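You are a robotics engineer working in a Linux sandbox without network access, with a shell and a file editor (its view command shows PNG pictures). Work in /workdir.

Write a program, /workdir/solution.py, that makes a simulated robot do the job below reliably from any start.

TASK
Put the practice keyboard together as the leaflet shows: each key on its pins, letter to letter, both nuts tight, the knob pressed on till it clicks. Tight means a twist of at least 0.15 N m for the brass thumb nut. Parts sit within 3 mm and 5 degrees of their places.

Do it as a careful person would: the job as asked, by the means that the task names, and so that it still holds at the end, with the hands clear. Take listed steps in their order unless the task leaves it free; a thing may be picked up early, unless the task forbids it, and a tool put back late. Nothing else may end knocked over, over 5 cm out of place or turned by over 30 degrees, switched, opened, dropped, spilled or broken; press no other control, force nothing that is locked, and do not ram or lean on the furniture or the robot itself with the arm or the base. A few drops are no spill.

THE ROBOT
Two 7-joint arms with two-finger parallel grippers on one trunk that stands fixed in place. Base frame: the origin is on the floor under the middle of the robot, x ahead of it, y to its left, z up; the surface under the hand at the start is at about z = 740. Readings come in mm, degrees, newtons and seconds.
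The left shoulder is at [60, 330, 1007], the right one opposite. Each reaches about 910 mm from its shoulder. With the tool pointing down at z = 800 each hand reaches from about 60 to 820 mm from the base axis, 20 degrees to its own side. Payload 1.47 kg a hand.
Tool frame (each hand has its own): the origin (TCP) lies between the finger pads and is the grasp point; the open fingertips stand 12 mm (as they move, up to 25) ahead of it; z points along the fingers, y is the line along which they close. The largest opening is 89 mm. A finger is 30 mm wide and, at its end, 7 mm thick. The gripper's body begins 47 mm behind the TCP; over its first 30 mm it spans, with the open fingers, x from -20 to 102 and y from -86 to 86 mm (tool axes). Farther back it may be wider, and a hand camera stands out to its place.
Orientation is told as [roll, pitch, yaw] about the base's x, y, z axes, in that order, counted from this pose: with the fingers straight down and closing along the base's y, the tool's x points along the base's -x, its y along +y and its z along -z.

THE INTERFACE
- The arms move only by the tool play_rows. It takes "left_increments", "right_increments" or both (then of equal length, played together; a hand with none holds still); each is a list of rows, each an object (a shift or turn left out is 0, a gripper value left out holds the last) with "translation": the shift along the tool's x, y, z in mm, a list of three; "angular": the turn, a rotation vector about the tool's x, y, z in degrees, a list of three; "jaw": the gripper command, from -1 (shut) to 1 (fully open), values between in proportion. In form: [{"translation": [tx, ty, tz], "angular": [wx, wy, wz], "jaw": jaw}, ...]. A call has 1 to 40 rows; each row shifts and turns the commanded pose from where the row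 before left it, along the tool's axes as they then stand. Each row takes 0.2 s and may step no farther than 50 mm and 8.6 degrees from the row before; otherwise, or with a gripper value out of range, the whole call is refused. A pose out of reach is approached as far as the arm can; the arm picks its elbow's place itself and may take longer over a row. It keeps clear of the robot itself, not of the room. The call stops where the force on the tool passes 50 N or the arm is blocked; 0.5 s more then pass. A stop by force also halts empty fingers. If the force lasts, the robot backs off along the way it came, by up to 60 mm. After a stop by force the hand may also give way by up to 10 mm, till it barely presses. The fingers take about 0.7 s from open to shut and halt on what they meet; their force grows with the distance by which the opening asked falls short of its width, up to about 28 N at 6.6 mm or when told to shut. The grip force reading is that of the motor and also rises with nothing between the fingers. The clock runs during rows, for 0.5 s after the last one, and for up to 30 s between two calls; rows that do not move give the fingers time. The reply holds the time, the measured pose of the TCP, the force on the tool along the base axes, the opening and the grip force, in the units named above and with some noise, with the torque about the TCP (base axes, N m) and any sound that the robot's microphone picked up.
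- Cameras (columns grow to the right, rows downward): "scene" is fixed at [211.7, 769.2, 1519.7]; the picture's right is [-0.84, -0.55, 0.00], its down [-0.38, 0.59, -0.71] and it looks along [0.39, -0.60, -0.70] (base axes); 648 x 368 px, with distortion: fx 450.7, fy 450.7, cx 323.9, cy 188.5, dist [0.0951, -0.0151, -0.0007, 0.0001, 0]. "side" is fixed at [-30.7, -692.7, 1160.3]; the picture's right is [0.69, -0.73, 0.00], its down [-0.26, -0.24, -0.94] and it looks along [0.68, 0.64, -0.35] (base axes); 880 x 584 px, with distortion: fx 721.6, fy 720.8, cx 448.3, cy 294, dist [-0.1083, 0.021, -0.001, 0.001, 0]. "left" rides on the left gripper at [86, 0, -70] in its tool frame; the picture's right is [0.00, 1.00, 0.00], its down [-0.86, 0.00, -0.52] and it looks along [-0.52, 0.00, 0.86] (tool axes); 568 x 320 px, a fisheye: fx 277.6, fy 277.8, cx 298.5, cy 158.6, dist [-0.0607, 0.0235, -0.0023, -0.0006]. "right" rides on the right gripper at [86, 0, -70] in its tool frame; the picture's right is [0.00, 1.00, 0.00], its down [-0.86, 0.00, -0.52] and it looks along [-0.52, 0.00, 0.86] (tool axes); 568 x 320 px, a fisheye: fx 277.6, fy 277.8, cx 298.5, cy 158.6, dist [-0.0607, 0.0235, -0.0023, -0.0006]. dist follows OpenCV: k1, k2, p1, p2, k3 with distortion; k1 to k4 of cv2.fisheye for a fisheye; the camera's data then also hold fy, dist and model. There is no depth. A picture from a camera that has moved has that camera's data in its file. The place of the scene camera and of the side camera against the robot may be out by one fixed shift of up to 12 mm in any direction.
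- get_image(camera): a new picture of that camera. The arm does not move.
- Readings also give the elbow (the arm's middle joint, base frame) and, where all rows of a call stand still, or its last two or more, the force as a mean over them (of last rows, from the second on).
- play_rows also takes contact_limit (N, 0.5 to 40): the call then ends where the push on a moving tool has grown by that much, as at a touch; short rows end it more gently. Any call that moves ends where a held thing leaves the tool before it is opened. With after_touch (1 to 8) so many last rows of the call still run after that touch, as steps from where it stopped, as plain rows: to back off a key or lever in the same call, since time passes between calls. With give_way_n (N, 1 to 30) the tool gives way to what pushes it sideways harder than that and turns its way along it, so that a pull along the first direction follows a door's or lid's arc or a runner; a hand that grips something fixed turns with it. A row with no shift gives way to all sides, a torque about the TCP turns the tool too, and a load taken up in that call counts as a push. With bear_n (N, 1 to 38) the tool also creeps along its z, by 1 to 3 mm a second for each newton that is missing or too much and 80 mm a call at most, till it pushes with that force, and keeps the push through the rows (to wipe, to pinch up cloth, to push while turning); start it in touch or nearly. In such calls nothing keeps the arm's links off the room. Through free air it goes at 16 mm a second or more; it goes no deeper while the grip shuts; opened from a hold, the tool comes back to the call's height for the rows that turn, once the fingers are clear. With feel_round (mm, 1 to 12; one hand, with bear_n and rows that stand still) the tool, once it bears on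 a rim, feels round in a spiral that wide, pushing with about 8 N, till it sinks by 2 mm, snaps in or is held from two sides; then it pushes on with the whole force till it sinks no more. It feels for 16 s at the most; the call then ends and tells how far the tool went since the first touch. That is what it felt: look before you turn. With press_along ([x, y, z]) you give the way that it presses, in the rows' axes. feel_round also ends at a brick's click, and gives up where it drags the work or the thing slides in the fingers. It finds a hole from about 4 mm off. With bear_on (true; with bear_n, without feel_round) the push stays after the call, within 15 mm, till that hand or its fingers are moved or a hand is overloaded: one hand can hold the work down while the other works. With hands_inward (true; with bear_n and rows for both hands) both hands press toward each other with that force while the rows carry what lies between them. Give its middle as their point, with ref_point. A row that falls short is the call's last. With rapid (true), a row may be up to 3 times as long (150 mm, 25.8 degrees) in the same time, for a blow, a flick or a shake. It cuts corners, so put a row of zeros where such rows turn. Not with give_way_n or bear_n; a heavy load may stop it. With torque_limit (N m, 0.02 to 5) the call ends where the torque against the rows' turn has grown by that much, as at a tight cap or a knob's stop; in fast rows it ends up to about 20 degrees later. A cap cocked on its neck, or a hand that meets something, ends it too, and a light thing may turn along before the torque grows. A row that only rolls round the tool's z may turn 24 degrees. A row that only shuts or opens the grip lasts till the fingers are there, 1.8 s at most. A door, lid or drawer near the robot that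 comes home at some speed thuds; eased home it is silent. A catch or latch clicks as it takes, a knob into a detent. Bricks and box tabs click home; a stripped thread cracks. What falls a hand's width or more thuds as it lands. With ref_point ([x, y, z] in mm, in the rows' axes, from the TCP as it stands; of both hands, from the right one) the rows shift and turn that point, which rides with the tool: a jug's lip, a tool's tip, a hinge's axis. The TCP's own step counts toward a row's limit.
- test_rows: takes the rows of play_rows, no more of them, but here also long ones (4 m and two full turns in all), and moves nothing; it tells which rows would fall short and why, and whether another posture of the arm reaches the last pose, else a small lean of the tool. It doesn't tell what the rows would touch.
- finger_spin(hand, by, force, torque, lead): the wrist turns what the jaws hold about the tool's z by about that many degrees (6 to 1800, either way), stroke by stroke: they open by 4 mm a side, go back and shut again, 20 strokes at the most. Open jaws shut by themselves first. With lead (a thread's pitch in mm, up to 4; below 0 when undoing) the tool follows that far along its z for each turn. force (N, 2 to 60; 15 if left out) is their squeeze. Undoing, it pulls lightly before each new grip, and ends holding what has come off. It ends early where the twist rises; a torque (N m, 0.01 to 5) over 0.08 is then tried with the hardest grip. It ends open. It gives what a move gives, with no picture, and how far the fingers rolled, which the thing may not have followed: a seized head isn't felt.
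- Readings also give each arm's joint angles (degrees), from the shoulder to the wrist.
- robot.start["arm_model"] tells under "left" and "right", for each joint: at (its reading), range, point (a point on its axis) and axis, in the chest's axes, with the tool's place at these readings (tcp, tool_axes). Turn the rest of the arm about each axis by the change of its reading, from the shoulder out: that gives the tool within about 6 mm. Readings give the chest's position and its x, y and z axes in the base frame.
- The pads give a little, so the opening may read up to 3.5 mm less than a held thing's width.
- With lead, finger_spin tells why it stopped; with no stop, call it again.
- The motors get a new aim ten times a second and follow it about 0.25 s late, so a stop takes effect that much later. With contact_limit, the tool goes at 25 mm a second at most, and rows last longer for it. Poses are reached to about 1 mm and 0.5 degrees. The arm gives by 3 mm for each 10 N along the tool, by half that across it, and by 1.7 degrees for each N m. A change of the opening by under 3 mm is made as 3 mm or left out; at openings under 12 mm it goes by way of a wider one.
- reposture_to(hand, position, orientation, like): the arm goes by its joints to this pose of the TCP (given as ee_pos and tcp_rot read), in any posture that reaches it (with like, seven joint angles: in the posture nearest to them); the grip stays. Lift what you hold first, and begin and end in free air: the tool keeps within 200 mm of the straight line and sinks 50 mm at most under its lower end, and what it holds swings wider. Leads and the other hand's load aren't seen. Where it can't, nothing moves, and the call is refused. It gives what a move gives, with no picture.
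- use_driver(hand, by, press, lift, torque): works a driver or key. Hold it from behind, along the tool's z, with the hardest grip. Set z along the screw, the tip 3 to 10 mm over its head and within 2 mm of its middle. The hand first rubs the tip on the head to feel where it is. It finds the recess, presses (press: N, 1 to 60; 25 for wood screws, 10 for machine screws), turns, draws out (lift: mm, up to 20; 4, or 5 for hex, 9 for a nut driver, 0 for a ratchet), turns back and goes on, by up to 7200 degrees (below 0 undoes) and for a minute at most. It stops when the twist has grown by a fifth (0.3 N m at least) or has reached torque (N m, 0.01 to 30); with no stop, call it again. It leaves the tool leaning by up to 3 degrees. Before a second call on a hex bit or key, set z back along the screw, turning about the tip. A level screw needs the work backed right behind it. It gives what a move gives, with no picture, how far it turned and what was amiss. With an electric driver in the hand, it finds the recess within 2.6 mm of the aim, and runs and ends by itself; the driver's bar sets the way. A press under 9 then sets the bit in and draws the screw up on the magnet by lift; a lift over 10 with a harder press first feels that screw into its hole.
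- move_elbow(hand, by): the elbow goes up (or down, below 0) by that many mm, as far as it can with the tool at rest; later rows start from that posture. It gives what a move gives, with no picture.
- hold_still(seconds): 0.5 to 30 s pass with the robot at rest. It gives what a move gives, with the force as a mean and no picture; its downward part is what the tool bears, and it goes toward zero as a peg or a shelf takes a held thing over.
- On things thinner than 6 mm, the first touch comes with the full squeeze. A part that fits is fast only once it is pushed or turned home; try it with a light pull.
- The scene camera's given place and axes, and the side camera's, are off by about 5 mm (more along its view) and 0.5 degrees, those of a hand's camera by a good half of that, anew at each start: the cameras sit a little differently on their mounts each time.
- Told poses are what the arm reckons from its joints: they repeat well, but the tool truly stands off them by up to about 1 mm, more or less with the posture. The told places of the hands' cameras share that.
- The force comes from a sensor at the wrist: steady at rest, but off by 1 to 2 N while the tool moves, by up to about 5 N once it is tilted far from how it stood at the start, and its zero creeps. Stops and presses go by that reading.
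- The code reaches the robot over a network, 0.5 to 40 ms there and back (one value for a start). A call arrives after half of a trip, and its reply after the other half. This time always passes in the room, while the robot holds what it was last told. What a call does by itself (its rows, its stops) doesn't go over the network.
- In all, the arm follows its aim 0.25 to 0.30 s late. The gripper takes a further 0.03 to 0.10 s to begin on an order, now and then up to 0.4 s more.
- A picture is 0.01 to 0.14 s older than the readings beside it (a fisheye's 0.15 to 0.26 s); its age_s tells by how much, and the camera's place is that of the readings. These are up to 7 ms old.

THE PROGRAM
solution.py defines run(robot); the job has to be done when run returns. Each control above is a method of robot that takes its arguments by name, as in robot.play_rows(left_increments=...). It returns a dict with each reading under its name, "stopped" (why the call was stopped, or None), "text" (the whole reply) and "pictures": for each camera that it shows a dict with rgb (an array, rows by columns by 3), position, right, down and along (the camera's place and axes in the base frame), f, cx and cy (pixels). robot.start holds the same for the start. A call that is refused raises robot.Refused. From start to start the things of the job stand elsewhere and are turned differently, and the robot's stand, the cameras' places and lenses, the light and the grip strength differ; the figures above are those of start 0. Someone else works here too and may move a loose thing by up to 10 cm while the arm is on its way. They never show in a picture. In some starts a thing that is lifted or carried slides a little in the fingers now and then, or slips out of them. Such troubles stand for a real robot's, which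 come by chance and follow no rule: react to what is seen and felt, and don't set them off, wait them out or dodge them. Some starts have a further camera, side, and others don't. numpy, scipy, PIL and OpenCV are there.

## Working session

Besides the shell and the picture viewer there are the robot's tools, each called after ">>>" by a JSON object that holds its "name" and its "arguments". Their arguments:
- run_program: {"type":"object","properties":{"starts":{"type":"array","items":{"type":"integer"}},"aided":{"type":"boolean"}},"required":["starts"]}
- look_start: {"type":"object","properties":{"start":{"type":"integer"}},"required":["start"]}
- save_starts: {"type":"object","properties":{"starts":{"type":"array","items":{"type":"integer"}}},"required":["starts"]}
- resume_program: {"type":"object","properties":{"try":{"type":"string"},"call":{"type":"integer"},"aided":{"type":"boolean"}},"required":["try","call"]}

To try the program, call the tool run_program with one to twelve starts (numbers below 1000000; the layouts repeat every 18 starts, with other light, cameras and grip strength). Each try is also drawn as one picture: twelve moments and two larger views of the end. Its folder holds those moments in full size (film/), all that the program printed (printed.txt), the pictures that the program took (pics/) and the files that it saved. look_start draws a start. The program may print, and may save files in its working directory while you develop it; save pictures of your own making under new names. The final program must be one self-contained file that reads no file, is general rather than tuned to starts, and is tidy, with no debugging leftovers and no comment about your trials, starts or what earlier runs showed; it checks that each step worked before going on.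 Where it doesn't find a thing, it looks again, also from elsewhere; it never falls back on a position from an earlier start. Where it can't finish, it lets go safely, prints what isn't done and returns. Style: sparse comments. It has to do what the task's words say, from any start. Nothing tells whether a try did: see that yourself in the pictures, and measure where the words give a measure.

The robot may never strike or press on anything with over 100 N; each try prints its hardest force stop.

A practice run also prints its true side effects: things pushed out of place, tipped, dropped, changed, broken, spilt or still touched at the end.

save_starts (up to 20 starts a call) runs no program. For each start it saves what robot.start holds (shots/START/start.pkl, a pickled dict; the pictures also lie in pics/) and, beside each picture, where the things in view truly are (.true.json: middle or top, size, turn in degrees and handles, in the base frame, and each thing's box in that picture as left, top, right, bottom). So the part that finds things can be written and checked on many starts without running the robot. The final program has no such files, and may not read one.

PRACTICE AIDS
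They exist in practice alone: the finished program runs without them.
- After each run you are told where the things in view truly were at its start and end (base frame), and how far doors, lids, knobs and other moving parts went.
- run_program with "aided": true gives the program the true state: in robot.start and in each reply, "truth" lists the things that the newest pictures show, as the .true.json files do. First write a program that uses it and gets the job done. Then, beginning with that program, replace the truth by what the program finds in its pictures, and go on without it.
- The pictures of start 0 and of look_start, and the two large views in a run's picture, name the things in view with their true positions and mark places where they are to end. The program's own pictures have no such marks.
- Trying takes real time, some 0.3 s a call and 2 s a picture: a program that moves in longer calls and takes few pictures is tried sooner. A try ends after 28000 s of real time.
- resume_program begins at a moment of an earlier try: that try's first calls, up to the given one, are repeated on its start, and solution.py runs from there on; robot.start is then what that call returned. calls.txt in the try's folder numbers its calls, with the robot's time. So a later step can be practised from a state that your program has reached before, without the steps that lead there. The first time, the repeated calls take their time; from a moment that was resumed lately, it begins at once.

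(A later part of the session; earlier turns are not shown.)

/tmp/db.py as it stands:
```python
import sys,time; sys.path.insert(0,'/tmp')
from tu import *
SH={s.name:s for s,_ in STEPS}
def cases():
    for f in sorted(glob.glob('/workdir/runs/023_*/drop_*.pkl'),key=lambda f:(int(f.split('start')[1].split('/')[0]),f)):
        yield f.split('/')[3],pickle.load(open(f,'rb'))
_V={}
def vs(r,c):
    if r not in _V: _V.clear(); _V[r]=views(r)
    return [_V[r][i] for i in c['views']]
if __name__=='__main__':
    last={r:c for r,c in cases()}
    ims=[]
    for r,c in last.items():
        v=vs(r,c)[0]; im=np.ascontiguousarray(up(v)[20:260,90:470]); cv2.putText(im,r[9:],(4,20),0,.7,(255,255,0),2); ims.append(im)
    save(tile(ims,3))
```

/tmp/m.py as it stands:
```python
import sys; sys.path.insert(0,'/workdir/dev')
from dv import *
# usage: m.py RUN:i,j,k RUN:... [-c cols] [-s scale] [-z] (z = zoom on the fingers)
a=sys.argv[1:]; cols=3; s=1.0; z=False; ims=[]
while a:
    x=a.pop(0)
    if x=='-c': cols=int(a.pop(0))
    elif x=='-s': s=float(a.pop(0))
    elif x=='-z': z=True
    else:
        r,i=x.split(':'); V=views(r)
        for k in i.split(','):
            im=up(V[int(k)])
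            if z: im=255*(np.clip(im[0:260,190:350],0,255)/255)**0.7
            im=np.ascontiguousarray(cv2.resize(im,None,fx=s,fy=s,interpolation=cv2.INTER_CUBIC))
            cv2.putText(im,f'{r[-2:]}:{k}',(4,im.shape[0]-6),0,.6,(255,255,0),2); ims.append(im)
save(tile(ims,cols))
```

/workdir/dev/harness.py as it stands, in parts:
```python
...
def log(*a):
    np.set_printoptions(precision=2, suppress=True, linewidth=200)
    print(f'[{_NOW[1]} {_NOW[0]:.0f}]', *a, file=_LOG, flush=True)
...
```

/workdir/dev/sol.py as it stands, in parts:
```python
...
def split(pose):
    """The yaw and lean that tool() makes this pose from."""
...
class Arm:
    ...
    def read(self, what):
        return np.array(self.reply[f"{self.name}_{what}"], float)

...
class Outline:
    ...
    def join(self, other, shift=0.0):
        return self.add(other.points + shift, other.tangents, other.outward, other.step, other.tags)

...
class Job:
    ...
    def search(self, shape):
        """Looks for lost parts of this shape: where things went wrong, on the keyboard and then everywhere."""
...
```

```bash
cd /workdir/dev; sed -n 1,200p p4_plan.py
```

```text
# ---------------------------------------------------------------- room to move

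STUDS, STUD_Z, SHAFT = ((-137.6, 64.0), (134.3, 64.0)), 60.0, (-112.5, 3.8)
BASE = Shape("base", [slab(BASE_X, BASE_Y, (0, DECK_Z))]
             + [slab((x - 3, x + 3), (y - 3, y + 3), (DECK_Z, STUD_Z)) for x, y in (*STUDS, SHAFT)])
WALLS = Shape("walls", [slab((BASE_X[0], WELL_X[0]), (WELL_Y[0], BASE_Y[1]), (0, DECK_Z)),
                        slab((WELL_X[1], BASE_X[1]), (WELL_Y[0], BASE_Y[1]), (0, DECK_Z)),
                        slab(WELL_X, (WELL_Y[1], BASE_Y[1]), (0, DECK_Z))])
PINS = ([(LOW_C_X + index * PITCH, WHITE_PIN_Y) for index in range(8)]
        + [(SLOT_X[slot], BLACK_PIN_Y) for slot in BLACK_SLOTS]
        + [(x, REAR_PIN_Y) for x in SLOT_X])
KEYBED = Shape("base", [slab(BASE_X, BASE_Y, (0, FELT_Z)), *WALLS.pieces, *BASE.pieces[1:]]
               + [slab((x - 1.5, x + 1.5), (y - 1.5, y + 1.5), (FELT_Z, PIN_Z)) for x, y in PINS])


def disc(radius):
    return cv2.getStructuringElement(cv2.MORPH_ELLIPSE, (2 * round(radius / Chart.step) + 1,) * 2)


def finger_points(opening, tip):
    half = opening / 2
    one = np.vstack([box(np.linspace(-15, 15, 5), (half, half + 7), (tip,)),
                     box((-12, 0, 12), (half + 12,), (tip - 18,)), box((-15, 0, 15), (half + 18,), (tip - 40,)),
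                     box((-15, 15), (half + 30, half + 42), (tip - 60,))])
    return np.vstack([one, one * (1, -1, 1)])


BODY_POINTS = np.vstack([box((-20, 20), np.linspace(-45, 45, 7), (-47,)),
                         box(np.linspace(38, 102, 5), (-30, -15, 0, 15, 30), (-47,)), box((102,), (-30, 0, 30), (-77,)),
                         circle((0, 0, -120), 55)[::2], circle((0, 0, -220), 55)[::2]])


def hand_points(opening, tip=None):
    return np.vstack([finger_points(opening, tip or tip_length(opening)), BODY_POINTS])


def heights_of(parts):
    heights = np.zeros(Chart.size, np.float32)
    for part in parts:
        for piece in part.shape.pieces:
            corners = apply(part.pose, np.vstack(piece))
            hull = cv2.convexHull(np.round(Chart.cells(corners)[:, ::-1]).astype(np.int32))
            heights = np.maximum(heights, cv2.fillConvexPoly(0 * heights, hull, float(corners[:, 2].max() - TABLE)))
    return heights


def room_on(bare, cover, parts):
    """For each cell, how far it lies from all that was seen to be neither table top nor a part; below 0 inside."""
    known = cv2.morphologyEx(bare.astype(np.uint8), cv2.MORPH_OPEN, disc(6)) | cv2.dilate(
        (heights_of(parts) > 0).astype(np.uint8), disc(4))
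    labels = cv2.connectedComponents(known)[1]
    known = labels == 1 + np.argmax(np.bincount(labels.ravel(), minlength=2)[1:])
    other = cv2.morphologyEx((~known & (cover > 0.01)).astype(np.uint8), cv2.MORPH_OPEN, disc(20))
    outside, inside = (cv2.distanceTransform(mask, cv2.DIST_L2, 3) for mask in (1 - other, other))
    return Chart.step * (outside - inside)


class Relief:
    """Tells how near a set of points comes to the parts on the table and to whatever else stands there."""
    CLASH = 1000

    def __init__(self, parts, room):
        heights = heights_of(parts)
        self.layers = [(cv2.dilate(heights, disc(margin)), over, cost)
                       for margin, over, cost in ((2, 2, self.CLASH), (4, 4, 60), (8, 6, 30), (18, 12, 12))]
        self.room = room

    def highest(self, points):
        return TABLE + self.layers[2][0][Chart.index(points)]

    def crowding(self, points):
        cells, z = Chart.index(points), points[..., 2] - TABLE
        room = self.room[cells] + np.clip(0.3 * z, 0, 20) * (z < 140) + 999 * (z > 320)
        cost = (np.maximum(30 - room.min(-1), 0) / 3) ** 2
        for heights, over, price in self.layers:
            top = heights[cells]
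            cost = cost + price * ((top > 0) & (z < top + over)).any(-1)
        return cost


def routes_to(arm, goal, hub, points, relief):
    """Ways to carry these points to a pose, at several heights and drawn toward a hub: the cost and the corners."""
    for height, pulls in itertools.product((20, 44, 68, 90, 130), ((0, 0), (0.4, 0), (0, 0.4), (0.4, 0.4), (0.9, 0.9))):
        ends = [raised(pose, max(0, TABLE + height - apply(pose, points)[:, 2].min())) for pose in (arm.aim, goal)]
        inner = [tool(pose[:3, 3] + (*(pull * (hub - pose[:2, 3])), 0), split(pose)[0], split(pose)[1] * (1 - pull))
                 for pose, pull in zip(ends, pulls) if pull]
        across = [arm.within_reach(pose, 4) for pose in [ends[0]] + inner + [ends[1]]]
        poses = arm.path(across)
        risen = np.array(poses[len(arm.path(across[:1])) - 1:])
        swept = carry(risen, points)
        crowding = relief.crowding(np.concatenate([swept[:1], *np.linspace(swept[1:], swept[:-1], 4, endpoint=False)]))
        faults = (300 * (np.abs(arm.winding(risen) - 180) > 176).any() + 20 * max(0, 8 - arm.bend(risen).min())
                  + 60 * max(0, TABLE + 14 - swept[..., 2].min()))
        yield crowding.max() + crowding.sum() / 50 + faults + len(poses) / 2 + height / 10, across


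# ---------------------------------------------------------------- finding a part that has fallen on the keyboard

STRIPE = Shape("stripe", [slab((-110, 110), (-4, 4), (8, 12))])


def colour_of(shape):
    return {NUT: GOLD, KNOB: GOLD, BLACK_KEY: DARK, PANEL: BLUE, KEYBED: BLUE}.get(shape.upright, PALE)


def evidence(view, kind, known, room):
    """For each pixel: 1 where nothing known accounts for this colour, below 0 where it has another."""
    classes, wood = classify(view)
    soft = cv2.GaussianBlur(view.rgb, (0, 0), 0.8)
    light, tint = soft.max(-1), hue_of(soft) @ (-1, 0, 1)
    table_light, table_tint = (np.average(image, weights=wood + 1e-6) for image in (light, tint))
    dark = ramp(light / table_light, 0.5, 0.33) * ramp(tint - table_tint, 0.15, 0.3) * ramp(tint, 0.62, 0.48)
    # The blue panel is told from the blue base by its stripe.
    share = {PALE: classes[..., PALE], DARK: dark, GOLD: view.warm, BLUE: 1 - classes[..., BLUE]}[kind]
    fresh = np.ones(share.shape, np.uint8)
    for part in known + [Part(STRIPE, part.pose) for part in known if part.shape is PANEL]:
        for corners in map(np.vstack, part.shape.pieces * (colour_of(part.shape) == kind != BLUE)):
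            pixels = view.pixels(apply(part.pose, (corners[:, None] + corners).reshape(-1, 3) / 2))
            cv2.fillConvexPoly(fresh, cv2.convexHull(np.round(pixels).astype(np.int32)), 0)
    beyond = np.insert(Chart.corner + Chart.step * np.argwhere(room < 6), 2, TABLE, 1)
    beyond = np.round(view.pixels(beyond)).astype(int)[:, ::-1]
    fresh[tuple(beyond.clip(0, np.subtract(fresh.shape, 1)).T)] = 0
    fresh = cv2.erode(fresh, np.ones((5, 5), np.uint8))
    return np.where(view.clear(), share * fresh - 0.7 * (1 - share), np.nan).astype(np.float32)


@functools.cache
def probes(shape):
    """Points just under a part's top, clear of its dot, and points just beside that top."""
    depth = lambda points: -np.min([(points @ faces[:, :3].T + faces[:, 3]).max(1) for faces in shape.faces], 0)
    points = np.random.default_rng(0).uniform(shape.low, shape.high, (20000, 3))
    top = points[(depth(points) > 0.3) & (depth(points + 2 * UP) < 0)]
    beside = (top[:, None] + circle((0, 0, 0), 6, 4)).reshape(-1, 3)
    dot = (np.hypot(top[:, 0], top[:, 1] - KEY_DOT_Y) < 9.5) & (shape in WHITE_KEYS)
    return top[~dot], beside[depth(beside) < -2.5]


def resting(heights, shape, places):
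    """The poses in which a part would come to rest at these places: x, y, yaw, and more height and tilt."""
    poses = np.tile(np.eye(4), (len(places), 1, 1))
    poses[:, :3, :3] = Rotation.from_euler("z", places[:, 2:3], degrees=True).as_matrix()
    poses[:, :2, 3] = places[:, :2]
    axis, half = int(shape is not PANEL), shape.high - shape.middle
    grid = box(*(np.linspace(-1, 1, 25) if i == axis else (-0.6, 0.6) for i in (0, 1)), (0,))
    points = (half * grid).astype(np.float32)
    ground = heights[Chart.index(carry(poses, points))]
    slopes = np.float32([0] if is_round(shape) else np.linspace(-0.5, 0.5, 21))
    lifts = np.array([(ground - slope * points[:, axis]).max(1) + 2 * abs(slope) for slope in slopes])
    tilts = np.arcsin(slopes[lifts.argmin(0)]) + np.radians(places[:, 4])
    hinge = np.cross(np.eye(3)[axis], UP)
    poses[:, :3, :3] = poses[:, :3, :3] @ Rotation.from_rotvec(tilts[:, None] * hinge).as_matrix()
    poses[:, 2, 3] = TABLE + lifts.min(0) + places[:, 3] + shape.middle[2]
    return poses @ frame(-shape.middle)


def find_stray(views, shape, base, known, room):
    """The pose on or against the keyboard or its panel in which a part best accounts for its colour in the views."""
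    known = [Part(KEYBED, base), *known]
    heights, images = heights_of(known), [evidence(view, colour_of(shape), known, room) for view in views]
    random, overhang = np.random.default_rng(0), 0 if is_round(shape) else 0.3 * np.ptp(shape.corners[:, 1])
    away = cv2.dilate(heights_of([part for part in known if colour_of(part.shape) == BLUE]), disc(overhang)) == 0

    def shown(points):
        return np.array([cv2.remap(image, view.pixels(points).astype(np.float32), None, cv2.INTER_LINEAR,
                                   borderValue=np.nan) for view, image in zip(views, images)])

    def best(way, places, count):
        poses = resting(heights, way, places)
        top, beside = (shown(carry(poses, points[:count])) for points in probes(STRIPE if way is PANEL else way))
        merits = (np.nansum(top, 0) / np.maximum(np.isfinite(top).sum(0), 2)).mean(1)
        merits -= 1.3 * np.fmax(np.fmin.reduce(beside), 0).mean(1)
        merits -= 0.0005 * (places[:, 3:] ** 2).sum(1) + 0.0015 * np.minimum(places[:, 3], 0) ** 2
        merits -= away[Chart.index(places)]
        order = np.argsort(-merits)[:40]
        return places[order], Part(way, poses[order[0]], merits[order[0]])

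    def scattered(yaw, lift):
        places = random.uniform(-1, 1, (30000, 5)) * (1, 1, yaw, lift, 0) + (*Chart.corner, yaw_of(base), 0, 0)
        places[:, :2] += Chart.step * random.choice(np.argwhere(~away), len(places))
        return places

    rough = np.vstack([best(shape, scattered(yaw, lift), 16)[0] for yaw in (180, 180, 180, 40, 10) for lift in (0, 14)])
    found = []
    for way in ways_of(shape):
        places = np.vstack([rough, rough + (0, 0, 180, 0, 0)])
        for spread in (5, 4, 3, 2, 1.5, 1):
            near = random.normal(np.resize(places, (1600, 5)), spread * np.array([1, 1, 0.6, 0.4, 0.4]))
            places, part = best(way, near, 120)
        found.append(part)
    log('strays', *[f'{p.shape.angle}:{p.merit:.2f}' for p in found], apply(inverse(base), max(found, key=merit_of).centre))  #dev
    return max(found, key=merit_of)


# ---------------------------------------------------------------- choosing grips

TIP_FROM, TIP_TO = 50, -25
```

```bash
cd /workdir/dev; sed -n 200,290p p4_plan.py; cd ../runs; grep -h -A8 "take top panel" 0{21,27,28,30}_*/log.txt | grep held | awk '{$1="";$2="";print}' | head -70
```

```text
class Grip:
    """How a hand takes a part: the tool's pose in the part's frame before and after the fingers shut."""

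    def __init__(self, arm, before, after, width, opening, cost):
        self.arm, self.before, self.after = arm, before, after
        self.width, self.opening, self.cost = width, opening, cost


def twins(shape, pose):
    """The poses in which the part looks and fits the same."""
    return [pose @ flat(0, 0, 0, yaw) for yaw in range(0, 360, 15 if spins(shape) else 180 if shape is PANEL else 360)]


def span(key, y):
    """The middle and the width of a key between fingers at this place along it."""
    xs = key.edges.points[np.abs(key.edges.points[:, 1] - y) < 15, 0]
    return (xs.min() + xs.max()) / 2, np.ptp(xs)


def turning_hold(shape):
    """Like fitting_hold for a tumbled part: a round one is to be tipped over, a key handed to the other hand."""
    if is_round(shape):
        width, lean = np.ptp(shape.corners[:, 1]), math.radians(TIP_FROM)
        inset = (shape.middle[2] - 2 - 4 * math.cos(lean)) / math.sin(lean)
        return tool(shape.middle, 0, (0, TIP_FROM)) @ frame((15 - inset, 0, 4 - tip_length(width))), width
    y = 62 if shape.upright is BLACK_KEY else 15
    x, width = span(shape, y)
    return tool((x, y, 2.5 + tip_length(width)), 90), width


def waiting_pose(side):
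    return tool((460, 200 * side, 900), 180)


def offering_pose(shape, side):
    """How the hand of this side holds out a tumbled part, its top toward the other hand."""
    taker = tool((460, 0, 900), 180, (side * abs(shape.angle) / 2, 0))
    return taker @ inverse(shape.roll @ fitting_hold(shape.upright)[0])


def fitting_hold(shape):
    """The tool's pose in the part's frame for fitting it, and the width between the fingers."""
    if shape.angle:
        return turning_hold(shape)
    if shape in WHITE_KEYS:
        place, depth, yaw, width = (0, -44), 8, 90, 22.5
    elif shape is BLACK_KEY:
        place, depth, yaw, width = (0, 14), 13, 90, 11.5
    elif shape is PANEL:
        place, depth, yaw, width = (40, 0), 9.5, 0, 50
    else:
        place, depth, yaw, width = (0, 0), 12, 0, shape.high[0] - shape.low[0]
    return tool((*place, shape.high[2] - depth + tip_length(width)), yaw), width


def handles(shape):
    """Where a part can be taken just to carry it: x, y, the fingers' yaw, the width, the cost."""
    if is_round(shape):
        return [(0, 0, yaw, np.ptp(shape.corners[:, 1]), 0) for yaw in range(0, 360, 360 if spins(shape) else 180)]
    if shape is PANEL:
        return [(x, 0, 0, 50, (x / 10) ** 2) for x in range(-120, 121, 20)]
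    ys = (-14, 5, 25, 42, 64) if shape.upright is BLACK_KEY else (-64, -46, -4, 20, 44, 64)
    places = [(y, *span(shape, y)) for y in ys]
    return [(x, y, yaw, width, abs(y - shape.middle[1]) / 6) for y, x, width in places for yaw in (90, -90)]


def strain(arm, poses, spare=9):
    """How hard these poses are on the arm; a hand may lean steeply only in the middle of the table."""
    slack, bend, wind = arm.slack(poses), arm.bend(poses), 180 - np.abs(arm.winding(poses) - 180)
    across, aside = -arm.side * poses[..., 1, 3], np.abs(poses[..., 1, 3] - WRIST_LENGTH * poses[..., 1, 2])
    slack = np.minimum(slack, FOLDED + 7 - slack)
    cost = (np.maximum(25 - slack, 0) + 3 * np.maximum(16 - wind, 0) + 3 * np.maximum(22 - bend, 0)
            + np.maximum(across - 120, 0) / 2 + 200 * arm.shuns(poses))
    steep = (poses[..., 2, 2] > -0.7) & ((wind < 80) | (aside > 280))
    return np.where((slack < 7) | (bend < 10) | (wind < spare) | (across > 190) | steep, Relief.CLASH, cost)


def turning(arm, poses, others):
    return np.abs(arm.winding(poses) - arm.winding(others))


def fitting_costs(arm, shape, poses, seats, relief):
    """For a part at each pose: what it costs this arm to fit it, with which opening and on which seat."""
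    hold, width = fitting_hold(shape)
    takes, puts = poses @ hold, np.array(seats) @ hold
    crowding = np.array([relief.crowding(carry(takes, hand_points(width + gap, tip_length(width)))) + price
                         for gap, price in ((16, 0), (8, 15))])
    ways = (strain(arm, puts, 5) + turning(arm, takes[:, None], puts[None]) / 20
            + np.linalg.norm(takes[:, None, :2, 3] - puts[:, :2, 3], axis=-1) / 30)
    costs = strain(arm, takes) + 20 * arm.parked + crowding.min(0) + ways.min(1)
  held [ 0.11 -0.37 0.13 -0.02 0.04 -0.12] 148 0.92 dot 0 50.0
  held [ 0.04 -0.11 -0.37 -0.09 -0.08 0.19] 147 0.91 dot 0 49.9
  held [ 0.03 -0.45 0.45 -0.06 0.28 -0.03] 125 0.78 dot 0 50.0
  held [ 0.1 -0.07 0.25 0.02 -0.18 0.26] 142 0.87 dot 0 49.9
  held [ 0.03 0.17 -0.05 -0.11 -0.04 -0.11] 146 0.9 dot 0 49.9
  held [-0.1 0.23 0.31 -0.03 0.33 0.16] 115 0.71 dot 0 50.0
  held [ 0.21 -0.13 1.01 -0.06 -0.04 0.17] 154 0.94 dot 0 50.0
  held [ 0.07 -0.27 -0.29 -0.03 -0.2 -0.16] 151 0.9 dot 0 50.0
  held [ 0.13 0.14 -0.48 0.03 -0.38 -0.17] 139 0.86 dot 0 49.9
  held [ 0.11 0.05 0.24 0.01 -0.26 0.05] 146 0.88 dot 0 50.2
  held [ 0.08 0.08 -0.28 -0.06 -0.21 0.17] 133 0.85 dot 0 50.0
  held [-1.36 -0.36 -3.14 0.01 3.66 0.33] 146 0.84 dot 0 49.9
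  held [ 0.38 0.14 0.17 0.1 -0.15 0.1 ] 159 0.9 dot 0 50.1
  held [ 0.17 0.19 -0.75 -0.06 -0.5 -0.13] 140 0.92 dot 0 50.0
  held [ 0.01 -0. -0.15 -0.06 -0.01 0.05] 149 0.87 dot 0 50.0
  held [ 0.06 -0.08 -0.07 0.06 -0.16 -0.32] 134 0.86 dot 0 50.0
  held [ 0.17 -0.06 0.11 -0.12 -0.03 -0.05] 142 0.89 dot 0 49.9
  held [ 0.31 -0.02 0.33 -0. 0.03 0. ] 151 0.9 dot 0 50.0
  held [ 0.04 -0.24 0.21 -0.05 -0. -0.09] 141 0.88 dot 0 50.4
  held [-0.02 -0.53 -0.16 0.03 0.11 -0.02] 138 0.93 dot 0 50.0
  held [ 0.15 -0.15 -0.23 -0.08 0.21 -0.05] 151 0.93 dot 0 50.1
  held [ 0.05 0.14 -0.29 -0.04 -0.11 0.02] 145 0.88 dot 0 50.4
  TROUBLE the left arm was stopped: stopped in row 4 (left hand): the held thing left the tool; the commanded pose is now the measured one [726.2 77.3 840.2]
  TROUBLE the left arm was stopped: stopped in row 2 (left hand): the held thing left the tool; the commanded pose is now the measured one [724.3 74.2 777. ]
  TROUBLE the left arm was stopped: stopped in row 5 (left hand): the held thing left the tool; the commanded pose is now the measured one [723.3 73.8 838.7]
  held [ 0.25 -0.58 -0.16 -0.06 -0.72 0.22] 131 0.75 dot 0 50.0
  held [ 0.08 -0.32 -0.29 0.02 -0.23 0.14] 139 0.9 dot 0 49.9
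  held [ 0.01 0.07 0.25 0.09 0.01 -0.17] 148 0.92 dot 0 50.0
  held [ 0.14 -0.27 0.23 0.14 0.11 -0.07] 119 0.74 dot 0 49.9
  held [ 0.14 -0.11 -0.71 0.11 -0.41 0.05] 126 0.8 dot 0 49.9
  held [-0.01 0.04 -0.41 0.03 0.05 -0.19] 145 0.91 dot 0 50.0
  held [ 0.11 0.03 0.3 -0.02 -0.32 0.17] 132 0.82 dot 0 49.9
  held [ 0.15 0.15 -0.27 0.22 -0.43 -0.07] 106 0.66 dot 0 50.0
  held [ 0.08 -0.1 -0.19 0.08 -0.25 0.09] 122 0.82 dot 0 50.0
  held [ 0.12 -0.13 0.23 -0.18 -0.34 0.04] 133 0.85 dot 0 50.0
  held [ 0.16 -0.08 -0.54 0.01 -0.48 0.28] 133 0.84 dot 0 49.9
  held [ 0.04 -0.31 0.34 0.22 -0.08 0.1 ] 147 0.94 dot 0 49.9
  held [-1.35 0.45 -2.78 0.1 3.38 -0.15] 136 0.8 dot 0 50.0
  held [-0.51 0.04 -0.95 -0.02 1.5 -0.17] 138 0.81 dot 0 50.0
  held [ 0.09 -0.17 -0.4 0.11 -0.28 0.15] 128 0.78 dot 0 50.0
  held [ 0.01 -0.05 0.06 -0.02 0. 0.15] 145 0.91 dot 0 50.0
  held [-0.04 -0.4 -0.23 0.02 0.12 0.03] 112 0.68 dot 0 50.0
  held [ 0.06 -0.17 -0.01 0.07 -0.16 -0.1 ] 134 0.84 dot 0 49.9
  held [ 0.31 -0.13 0.41 -0. 0.05 -0.19] 151 0.91 dot 0 50.1
  held [ 0.06 -0.17 -0.11 -0.06 -0.16 -0.2 ] 147 0.92 dot 0 50.0
  held [ 0.08 0.07 -0.33 -0.1 -0.25 -0. ] 149 0.92 dot 0 50.0
  held [ 0.47 0. 0.09 0.16 -0.1 0.15] 124 0.71 dot 0 50.0
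  held [ 0.06 -0.4 -1.04 -0.03 -0.16 0.09] 144 0.91 dot 0 50.0
```

```bash
cd /workdir/runs; cat > /tmp/pp.py <<'E'
import glob,re,sys
for d in sorted(sum([glob.glob(f'/workdir/runs/{b}_*') for b in sys.argv[1:]],[])):
    L=open(d+'/log.txt').read().split('\n'); C=open(d+'/mycalls.txt').read().split('\n')
    on=False
    for l in L:
        if 'take top panel' in l: on=True; out=[]
        elif on and ('seated top' in l or 'TROUBLE' in l or 'laid' in l):
            on=False; print(d.split('/')[-1], ' | '.join(out), l.split('] ',1)[1][:30])
        elif on and ' held ' in l and 'TROUBLE' not in l:
            n=int(l[1:].split()[0]); c=C[n-2]
            m=re.findall(r'\[[^\]]*\]',c)
            ff=c.split(m[3])[1].split()[:2]
            out.append(l.split('held ')[1].split(']')[0]+'] F'+m[2]+' M'+m[3]+' '+' '.join(ff)+' '+re.search(r"'hand': '(\w)",c).group(1))
        elif on and ' down ' in l: out.append(l.split('down ')[1].split()[0])
E
python3 /tmp/pp.py 021 027 028 030
```

```text
Traceback (most recent call last):
  File "/tmp/pp.py", line 12, in <module>
    ff=c.split(m[3])[1].split()[:2]
               ~^^^
IndexError: list index out of range
```

```bash
cd /workdir/runs; sed -n 486,489p 030_start124/mycalls.txt | cut -c1-400
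```

```text
486 725.6 play_rows {'left_increments': 10} [607.8, 129.5, 838.2] [-0.1, -0.2, 90.1] [0.7, -0.4, -1.4] [0.09, 0.09, -0.01] 50.0 28.1 [13.8, 29.8, 7.5, 98.5, -4.9, 51.9, -66.6] [244.0, 278.0, 1234.9] 
487 726.6 hold_still {'seconds': 0.5}  
488 726.6 get_image {'camera': 'left'}  taken
489 727.4 play_rows {'left_increments': 1} [635.3, 129.7, 837.4] [0.4, -0.3, 88.6] [-4.4, 0.5, -0.8] [0.0, 0.19, -0.82] 50.0 27.7 [13.3, 35.1, 7.5, 90.1, -5.3, 55.7, -69.0] [263.9, 275.1, 1217.2] 
```

```bash
cd /workdir/runs; sed -i "s/c=C\[n-2\]/c=C[n-3]/; s/re.search(r\"'hand': '(\\\\w)\",c).group(1)/c.split('{')[1][1:6]/" /tmp/pp.py; python3 - <<'E'
s=open('/tmp/pp.py').read()
s=s.replace("            ff=","            if len(m)<4: continue\n            ff=")
open('/tmp/pp.py','w').write(s)
E
python3 /tmp/pp.py 021 027 028 030 | cut -c1-170
```

```text
021_start100 [ 0.11 -0.37  0.13 -0.02  0.04 -0.12] F[0.1, -0.3, -0.8] M[0.1, 0.01, -0.02] 50.0 27.4 left_ | 0.3 seated top panel [-0.02 -0.46 
021_start101 [ 0.04 -0.11 -0.37 -0.09 -0.08  0.19] F[-0.3, -0.6, -1.2] M[0.13, -0.04, 0.01] 49.9 27.5 left_ | -0.8 seated top panel [ 0.28 -1.06 
021_start102 [ 0.03 -0.45  0.45 -0.06  0.28 -0.03] F[0.5, 0.9, -1.1] M[-0.08, 0.05, 0.01] 50.0 27.5 hand' | 10.4 | 1.7 seated top panel [ 0.17 -0.59 
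021_start103 [ 0.1  -0.07  0.25  0.02 -0.18  0.26] F[0.0, 0.4, -1.1] M[-0.03, 0.01, 0.0] 49.9 28.1 left_ | 11.5 | 0.0 seated top panel [ 0.33 -0.74 
021_start104 [ 0.03  0.17 -0.05 -0.11 -0.04 -0.11] F[-0.2, -1.0, -0.8] M[0.2, -0.04, 0.0] 49.9 27.7 left_ | 11.3 | -0.8 seated top panel [ 0.23 -1.03 
021_start105 [-0.1   0.23  0.31 -0.03  0.33  0.16] F[0.7, 0.4, -1.5] M[-0.03, 0.11, -0.01] 50.0 27.9 left_ | 0.3 seated top panel [-0.   -0.63 
021_start106 [ 0.21 -0.13  1.01 -0.06 -0.04  0.17] F[-0.1, 0.4, -0.7] M[-0.01, -0.03, -0.01] 50.0 27.4 left_ | 0.6 seated top panel [-0.09 -1.73 
021_start107  laid 2.17069591432903 50.0
021_start107 [ 0.07 -0.27 -0.29 -0.03 -0.2  -0.16] F[-0.2, -0.3, -1.5] M[0.09, -0.01, -0.01] 50.0 28.1 left_ | -0.5 seated top panel [ 0.06 -1.09 
021_start108  laid 2.1498736363415683 50.3
021_start108 [ 0.13  0.14 -0.48  0.03 -0.38 -0.17] F[-1.0, -0.5, -1.4] M[0.17, -0.12, 0.01] 49.9 27.9 left_ | 0.0 seated top panel [ 0.27 -1.27 
021_start109 [ 0.11  0.05  0.24  0.01 -0.26  0.05] F[-0.3, -0.1, -1.4] M[0.05, -0.02, 0.0] 50.2 27.7 left_ | -0.6 seated top panel [ 0.14 -0.71 
021_start110 [ 0.08  0.08 -0.28 -0.06 -0.21  0.17] F[0.0, -0.3, -1.2] M[0.01, -0.01, -0.02] 50.0 27.2 left_ | 0.1 seated top panel [-0.1   0.55 
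021_start111 [-1.36 -0.36 -3.14  0.01  3.66  0.33] F[-0.1, 0.0, -1.4] M[0.04, -0.02, 0.01] 49.9 28.0 left_ | 4.7 | 4.0 seated top panel [ 0.44 -0.55 
027_start112 [ 0.38  0.14  0.17  0.1  -0.15  0.1 ] F[-0.6, -0.1, -1.2] M[0.05, -0.08, 0.0] 50.4 27.6 left_ | 11.2 | 11.3 | -0.2 seated top panel [-0.27 -0.64 
027_start113  laid 2.644125101074337 50.3
027_start113 [ 0.17  0.19 -0.75 -0.06 -0.5  -0.13] F[-0.7, 0.3, -1.2] M[0.0, -0.09, 0.0] 50.0 27.9 left_ | 0.3 seated top panel [-0.02 -1.27 
027_start114  laid 1.970627787649847 50.0
027_start114 [ 0.01 -0.   -0.15 -0.06 -0.01  0.05] F[-0.6, 0.1, -0.9] M[0.03, -0.08, 0.01] 50.0 28.4 left_ | 0.3 seated top panel [ 0.22 -0.68 
027_start115  laid 2.679422575991794 50.0
027_start115 [ 0.06 -0.08 -0.07  0.06 -0.16 -0.32] F[-0.4, -0.2, -1.3] M[0.05, -0.04, -0.01] 50.0 27.0 left_ | -0.0 seated top panel [ 0.13 -0.81 
027_start116  laid 2.3072666640083517 50.5
027_start116 [ 0.17 -0.06  0.11 -0.12 -0.03 -0.05] F[-0.1, 0.4, -1.0] M[-0.02, 0.0, 0.0] 49.9 27.5 left_ | 0.8 seated top panel [-0.14 -0.94 
027_start117 [ 0.31 -0.02  0.33 -0.    0.03  0.  ] F[-0.7, 0.1, -0.6] M[0.07, -0.1, -0.02] 50.0 27.3 left_ | -0.8 seated top panel [-0.2  -0.75 
027_start118 [ 0.04 -0.24  0.21 -0.05 -0.   -0.09] F[-0.4, 0.9, -0.9] M[-0.08, -0.06, -0.01] 50.4 27.8 left_ | -1.2 seated top panel [ 0.14 -1.32 
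027_start119 [-0.02 -0.53 -0.16  0.03  0.11 -0.02] F[0.0, -1.2, -1.2] M[0.23, 0.0, 0.01] 50.0 27.8 left_ | 0.8 seated top panel [ 0.21 -0.96 
027_start120 [ 0.15 -0.15 -0.23 -0.08  0.21 -0.05] F[0.1, -0.6, -1.3] M[0.09, 0.0, 0.0] 50.1 27.9 left_ | 10.2 | 2.2 seated top panel [-0.17 -1.29 
027_start121 [ 0.05  0.14 -0.29 -0.04 -0.11  0.02] F[0.4, 0.2, -1.3] M[0.0, 0.04, 0.0] 50.4 28.0 left_ | 5.3 | 0.7 seated top panel [-0.02 -1.   
027_start122  TROUBLE the fingers missed the
027_start122  TROUBLE the left arm was stopp
027_start122  TROUBLE the left arm was stopp
027_start122  TROUBLE the left arm was stopp
027_start122 [ 0.25 -0.58 -0.16 -0.06 -0.72  0.22] F[-0.6, 0.2, -1.0] M[-0.05, -0.1, -0.02] 50.0 27.4 hand' | 7.5 | 8.5 | 0.4 seated top panel [-0.07  0.75 
027_start123 [ 0.08 -0.32 -0.29  0.02 -0.23  0.14] F[0.2, -0.1, -1.0] M[0.05, 0.03, 0.0] 49.9 27.6 left_ | 0.8 seated top panel [-0.04 -1.46 
028_start136 [ 0.01  0.07  0.25  0.09  0.01 -0.17] F[-1.0, -0.4, -2.4] M[0.13, -0.15, -0.01] 50.0 27.8 left_ | 0.0 seated top panel [ 0.24 -0.91 
028_start137 [ 0.14 -0.27  0.23  0.14  0.11 -0.07] F[-0.2, 0.1, -1.1] M[0.03, -0.03, -0.01] 49.9 27.7 left_ | 0.2 seated top panel [-0.18 -0.99 
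028_start138 [ 0.14 -0.11 -0.71  0.11 -0.41  0.05] F[-0.1, 0.0, -1.4] M[0.05, -0.03, 0.01] 49.9 27.3 left_ | 0.5 seated top panel [ 0.31 -1.3  
028_start139 [-0.01  0.04 -0.41  0.03  0.05 -0.19] F[-0.6, -0.4, 0.1] M[0.12, -0.07, 0.01] 50.0 27.8 left_ | 0.3 seated top panel [-0.03 -0.92 
028_start140 [ 0.11  0.03  0.3  -0.02 -0.32  0.17] F[0.1, -0.2, -0.8] M[0.07, 0.03, -0.02] 49.9 27.7 left_ | 0.0 seated top panel [ 0.17 -0.52 
028_start141 [ 0.15  0.15 -0.27  0.22 -0.43 -0.07] F[-0.3, 0.0, -1.4] M[0.05, -0.05, -0.01] 50.0 27.8 left_ | 0.3 seated top panel [ 0.   -1.33 
028_start142 [ 0.08 -0.1  -0.19  0.08 -0.25  0.09] F[-0.4, 0.0, -1.4] M[0.04, -0.06, 0.0] 50.0 27.9 left_ | 0.3 seated top panel [ 0.2  -0.4  
028_start143  laid 2.592907389560991 50.0
028_start143 [ 0.12 -0.13  0.23 -0.18 -0.34  0.04] F[-0.4, 0.4, -1.1] M[0.01, -0.07, -0.01] 50.0 27.5 left_ | 10.0 | -0.3 seated top panel [ 0.31 -0.79 
028_start144  laid 2.1474802469074357 50.3
028_start144 [ 0.16 -0.08 -0.54  0.01 -0.48  0.28] F[-0.5, 0.0, -0.7] M[0.04, -0.07, 0.02] 49.9 27.3 left_ | 0.7 seated top panel [ 0.06 -0.56 
028_start147 [ 0.04 -0.31  0.34  0.22 -0.08  0.1 ] F[0.0, 0.5, -0.7] M[-0.05, -0.01, 0.02] 49.9 28.4 left_ | 0.3 seated top panel [ 0.02 -1.07 
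030_start124 [-1.35  0.45 -2.78  0.1   3.38 -0.15] F[0.7, -0.4, -1.4] M[0.09, 0.09, -0.01] 50.0 28.1 left_ | 14.2 | 11.2 | 11.7 TROUBLE the left arm fell shor
030_start124 [-0.51  0.04 -0.95 -0.02  1.5  -0.17] F[0.4, -0.4, -1.8] M[0.02, 0.05, -0.02] 50.0 27.9 left_ laid 14.897613674242393 50.0
030_start125  laid -0.5102150040970628 50.0
030_start125 [ 0.09 -0.17 -0.4   0.11 -0.28  0.15] F[0.0, -0.1, 0.1] M[0.03, -0.03, -0.01] 50.0 28.0 left_ | 11.2 | 8.8 | 11.2 | 8.7 | -0.4 seated top panel [ 0.04 -0.44 
030_start130 [ 0.01 -0.05  0.06 -0.02  0.    0.15] F[0.1, 0.4, -1.5] M[-0.02, -0.01, -0.03] 50.0 28.3 left_ | 0.7 seated top panel [-0.01 -1.49 
030_start131 [-0.04 -0.4  -0.23  0.02  0.12  0.03] F[-0.1, 0.7, -1.3] M[-0.05, -0.01, -0.01] 50.0 27.5 left_ | -0.4 seated top panel [ 0.31 -0.65 
030_start132  laid -0.6281037194228247 49.9
030_start132 [ 0.06 -0.17 -0.01  0.07 -0.16 -0.1 ] F[0.7, 0.1, -0.9] M[0.03, 0.09, 0.02] 49.9 27.9 left_ | -0.4 seated top panel [ 0.34 -1.57 
030_start133  laid -0.6028106723173323 50.1
030_start133 [ 0.31 -0.13  0.41 -0.    0.05 -0.19] F[-0.1, -0.2, -1.2] M[0.05, -0.01, 0.0] 50.1 27.4 left_ | -0.4 seated top panel [ 0.25 -1.17 
030_start134  TROUBLE the fingers missed the
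030_start134  laid -0.5489307685661515 50.0
030_start134 [ 0.06 -0.17 -0.11 -0.06 -0.16 -0.2 ] F[0.2, 0.4, -1.1] M[-0.01, 0.05, 0.01] 50.0 28.2 left_ | 0.1 seated top panel [ 0.24 -0.97 
030_start135 [ 0.08  0.07 -0.33 -0.1  -0.25 -0.  ] F[-0.3, -0.2, -1.3] M[0.08, -0.05, -0.01] 50.0 27.5 left_ | 0.9 seated top panel [ 0.1  -1.53 
030_start145 [ 0.47  0.    0.09  0.16 -0.1   0.15] F[0.1, 0.1, -0.5] M[-0.01, -0.01, -0.01] 50.0 27.8 left_ | 10.5 | -0.4 seated top panel [ 0.23 -0.61 
030_start146 [ 0.06 -0.4  -1.04 -0.03 -0.16  0.09] F[-0.1, 0.4, -0.8] M[-0.1, -0.02, -0.01] 50.0 27.6 left_ | -0.2 seated top panel [ 0.22  0.87 
```

```bash
cat /tmp/rt.py; cd /workdir/runs; python3 /tmp/m.py -c 2 -s 1.3 030_start124:78,79,80,81
```

```text
import sys; sys.path.insert(0,'/tmp')
from db import *
import sol
sol.log=print
def state(r,n=0):
    S=sorted((int(re.findall(r'state_(\d+)',f)[0]),f) for f in glob.glob(f'/workdir/runs/{r}/state_*.pkl'))
    return pickle.load(gzip.open([f for c,f in S if c<=n][-1] if n else S[0][1]))
def job_of(s):
    j=Job.__new__(Job); j.arms=[Arm.__new__(Arm) for _ in range(2)]
    for a,st in zip(j.arms,s['armstate']): vars(a).update(st); a.reply={a.name+'_gripper_width':22.4}
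    j.loose,j.fitted=[[Part(SH[p['shape']],p['pose']) for p in l] for l in s['parts'][:2]]
    j.base,j.room,j.held,j.arm=s['base'],s['room'],None,j.arms[s['which']]
    return j
if __name__=='__main__':
  s=state('027_start122',327); j=job_of(s); a=j.arm
  P=lambda p,r:frame(p,Rotation.from_euler('xyz',r,degrees=True).as_matrix()@DOWN)
  part=[p for p in j.loose if p.shape.name=='B'][0]; j.loose.remove(part); part.hold=inverse(part.pose)@P([779.8,485.5,770.7],[0,-11.8,-12]); j.held=part
  a.aim=P([779.3,485.3,782.6],[0,-11.8,-12]); a.wind=a.winding(a.aim,322); goal=P([697.7,452,786],[0,-12,-90])
  pts=np.vstack([hand_points(22.4),apply(inverse(part.hold),part.shape.edges.points[::2]-6*UP)])
  got=[]; a.move=lambda *g,**k:got.extend(a.path(g)); a.lift_elbow=lambda:None
  j.cross(goal); sw=carry(np.array(got),pts); R=j.room[Chart.index(sw)]
  print(R.min(1).round(),j.relief().crowding(sw).round(),sw[np.arange(len(sw)),R.argmin(1)].round()[::3])
  room=j.room; im=np.dstack([(room<0)*200+(room<15)*50,np.clip(room*2,0,255),np.clip(room*2,0,255)]).astype(np.uint8)
  im[heights_of(j.loose+[Part(BASE,j.base)])>0]=(90,90,90); im[Chart.index(sw.reshape(-1,3))]=(255,255,0)
  cv2.imwrite('/tmp/a.png',im[::-1,::-1,::-1])
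```

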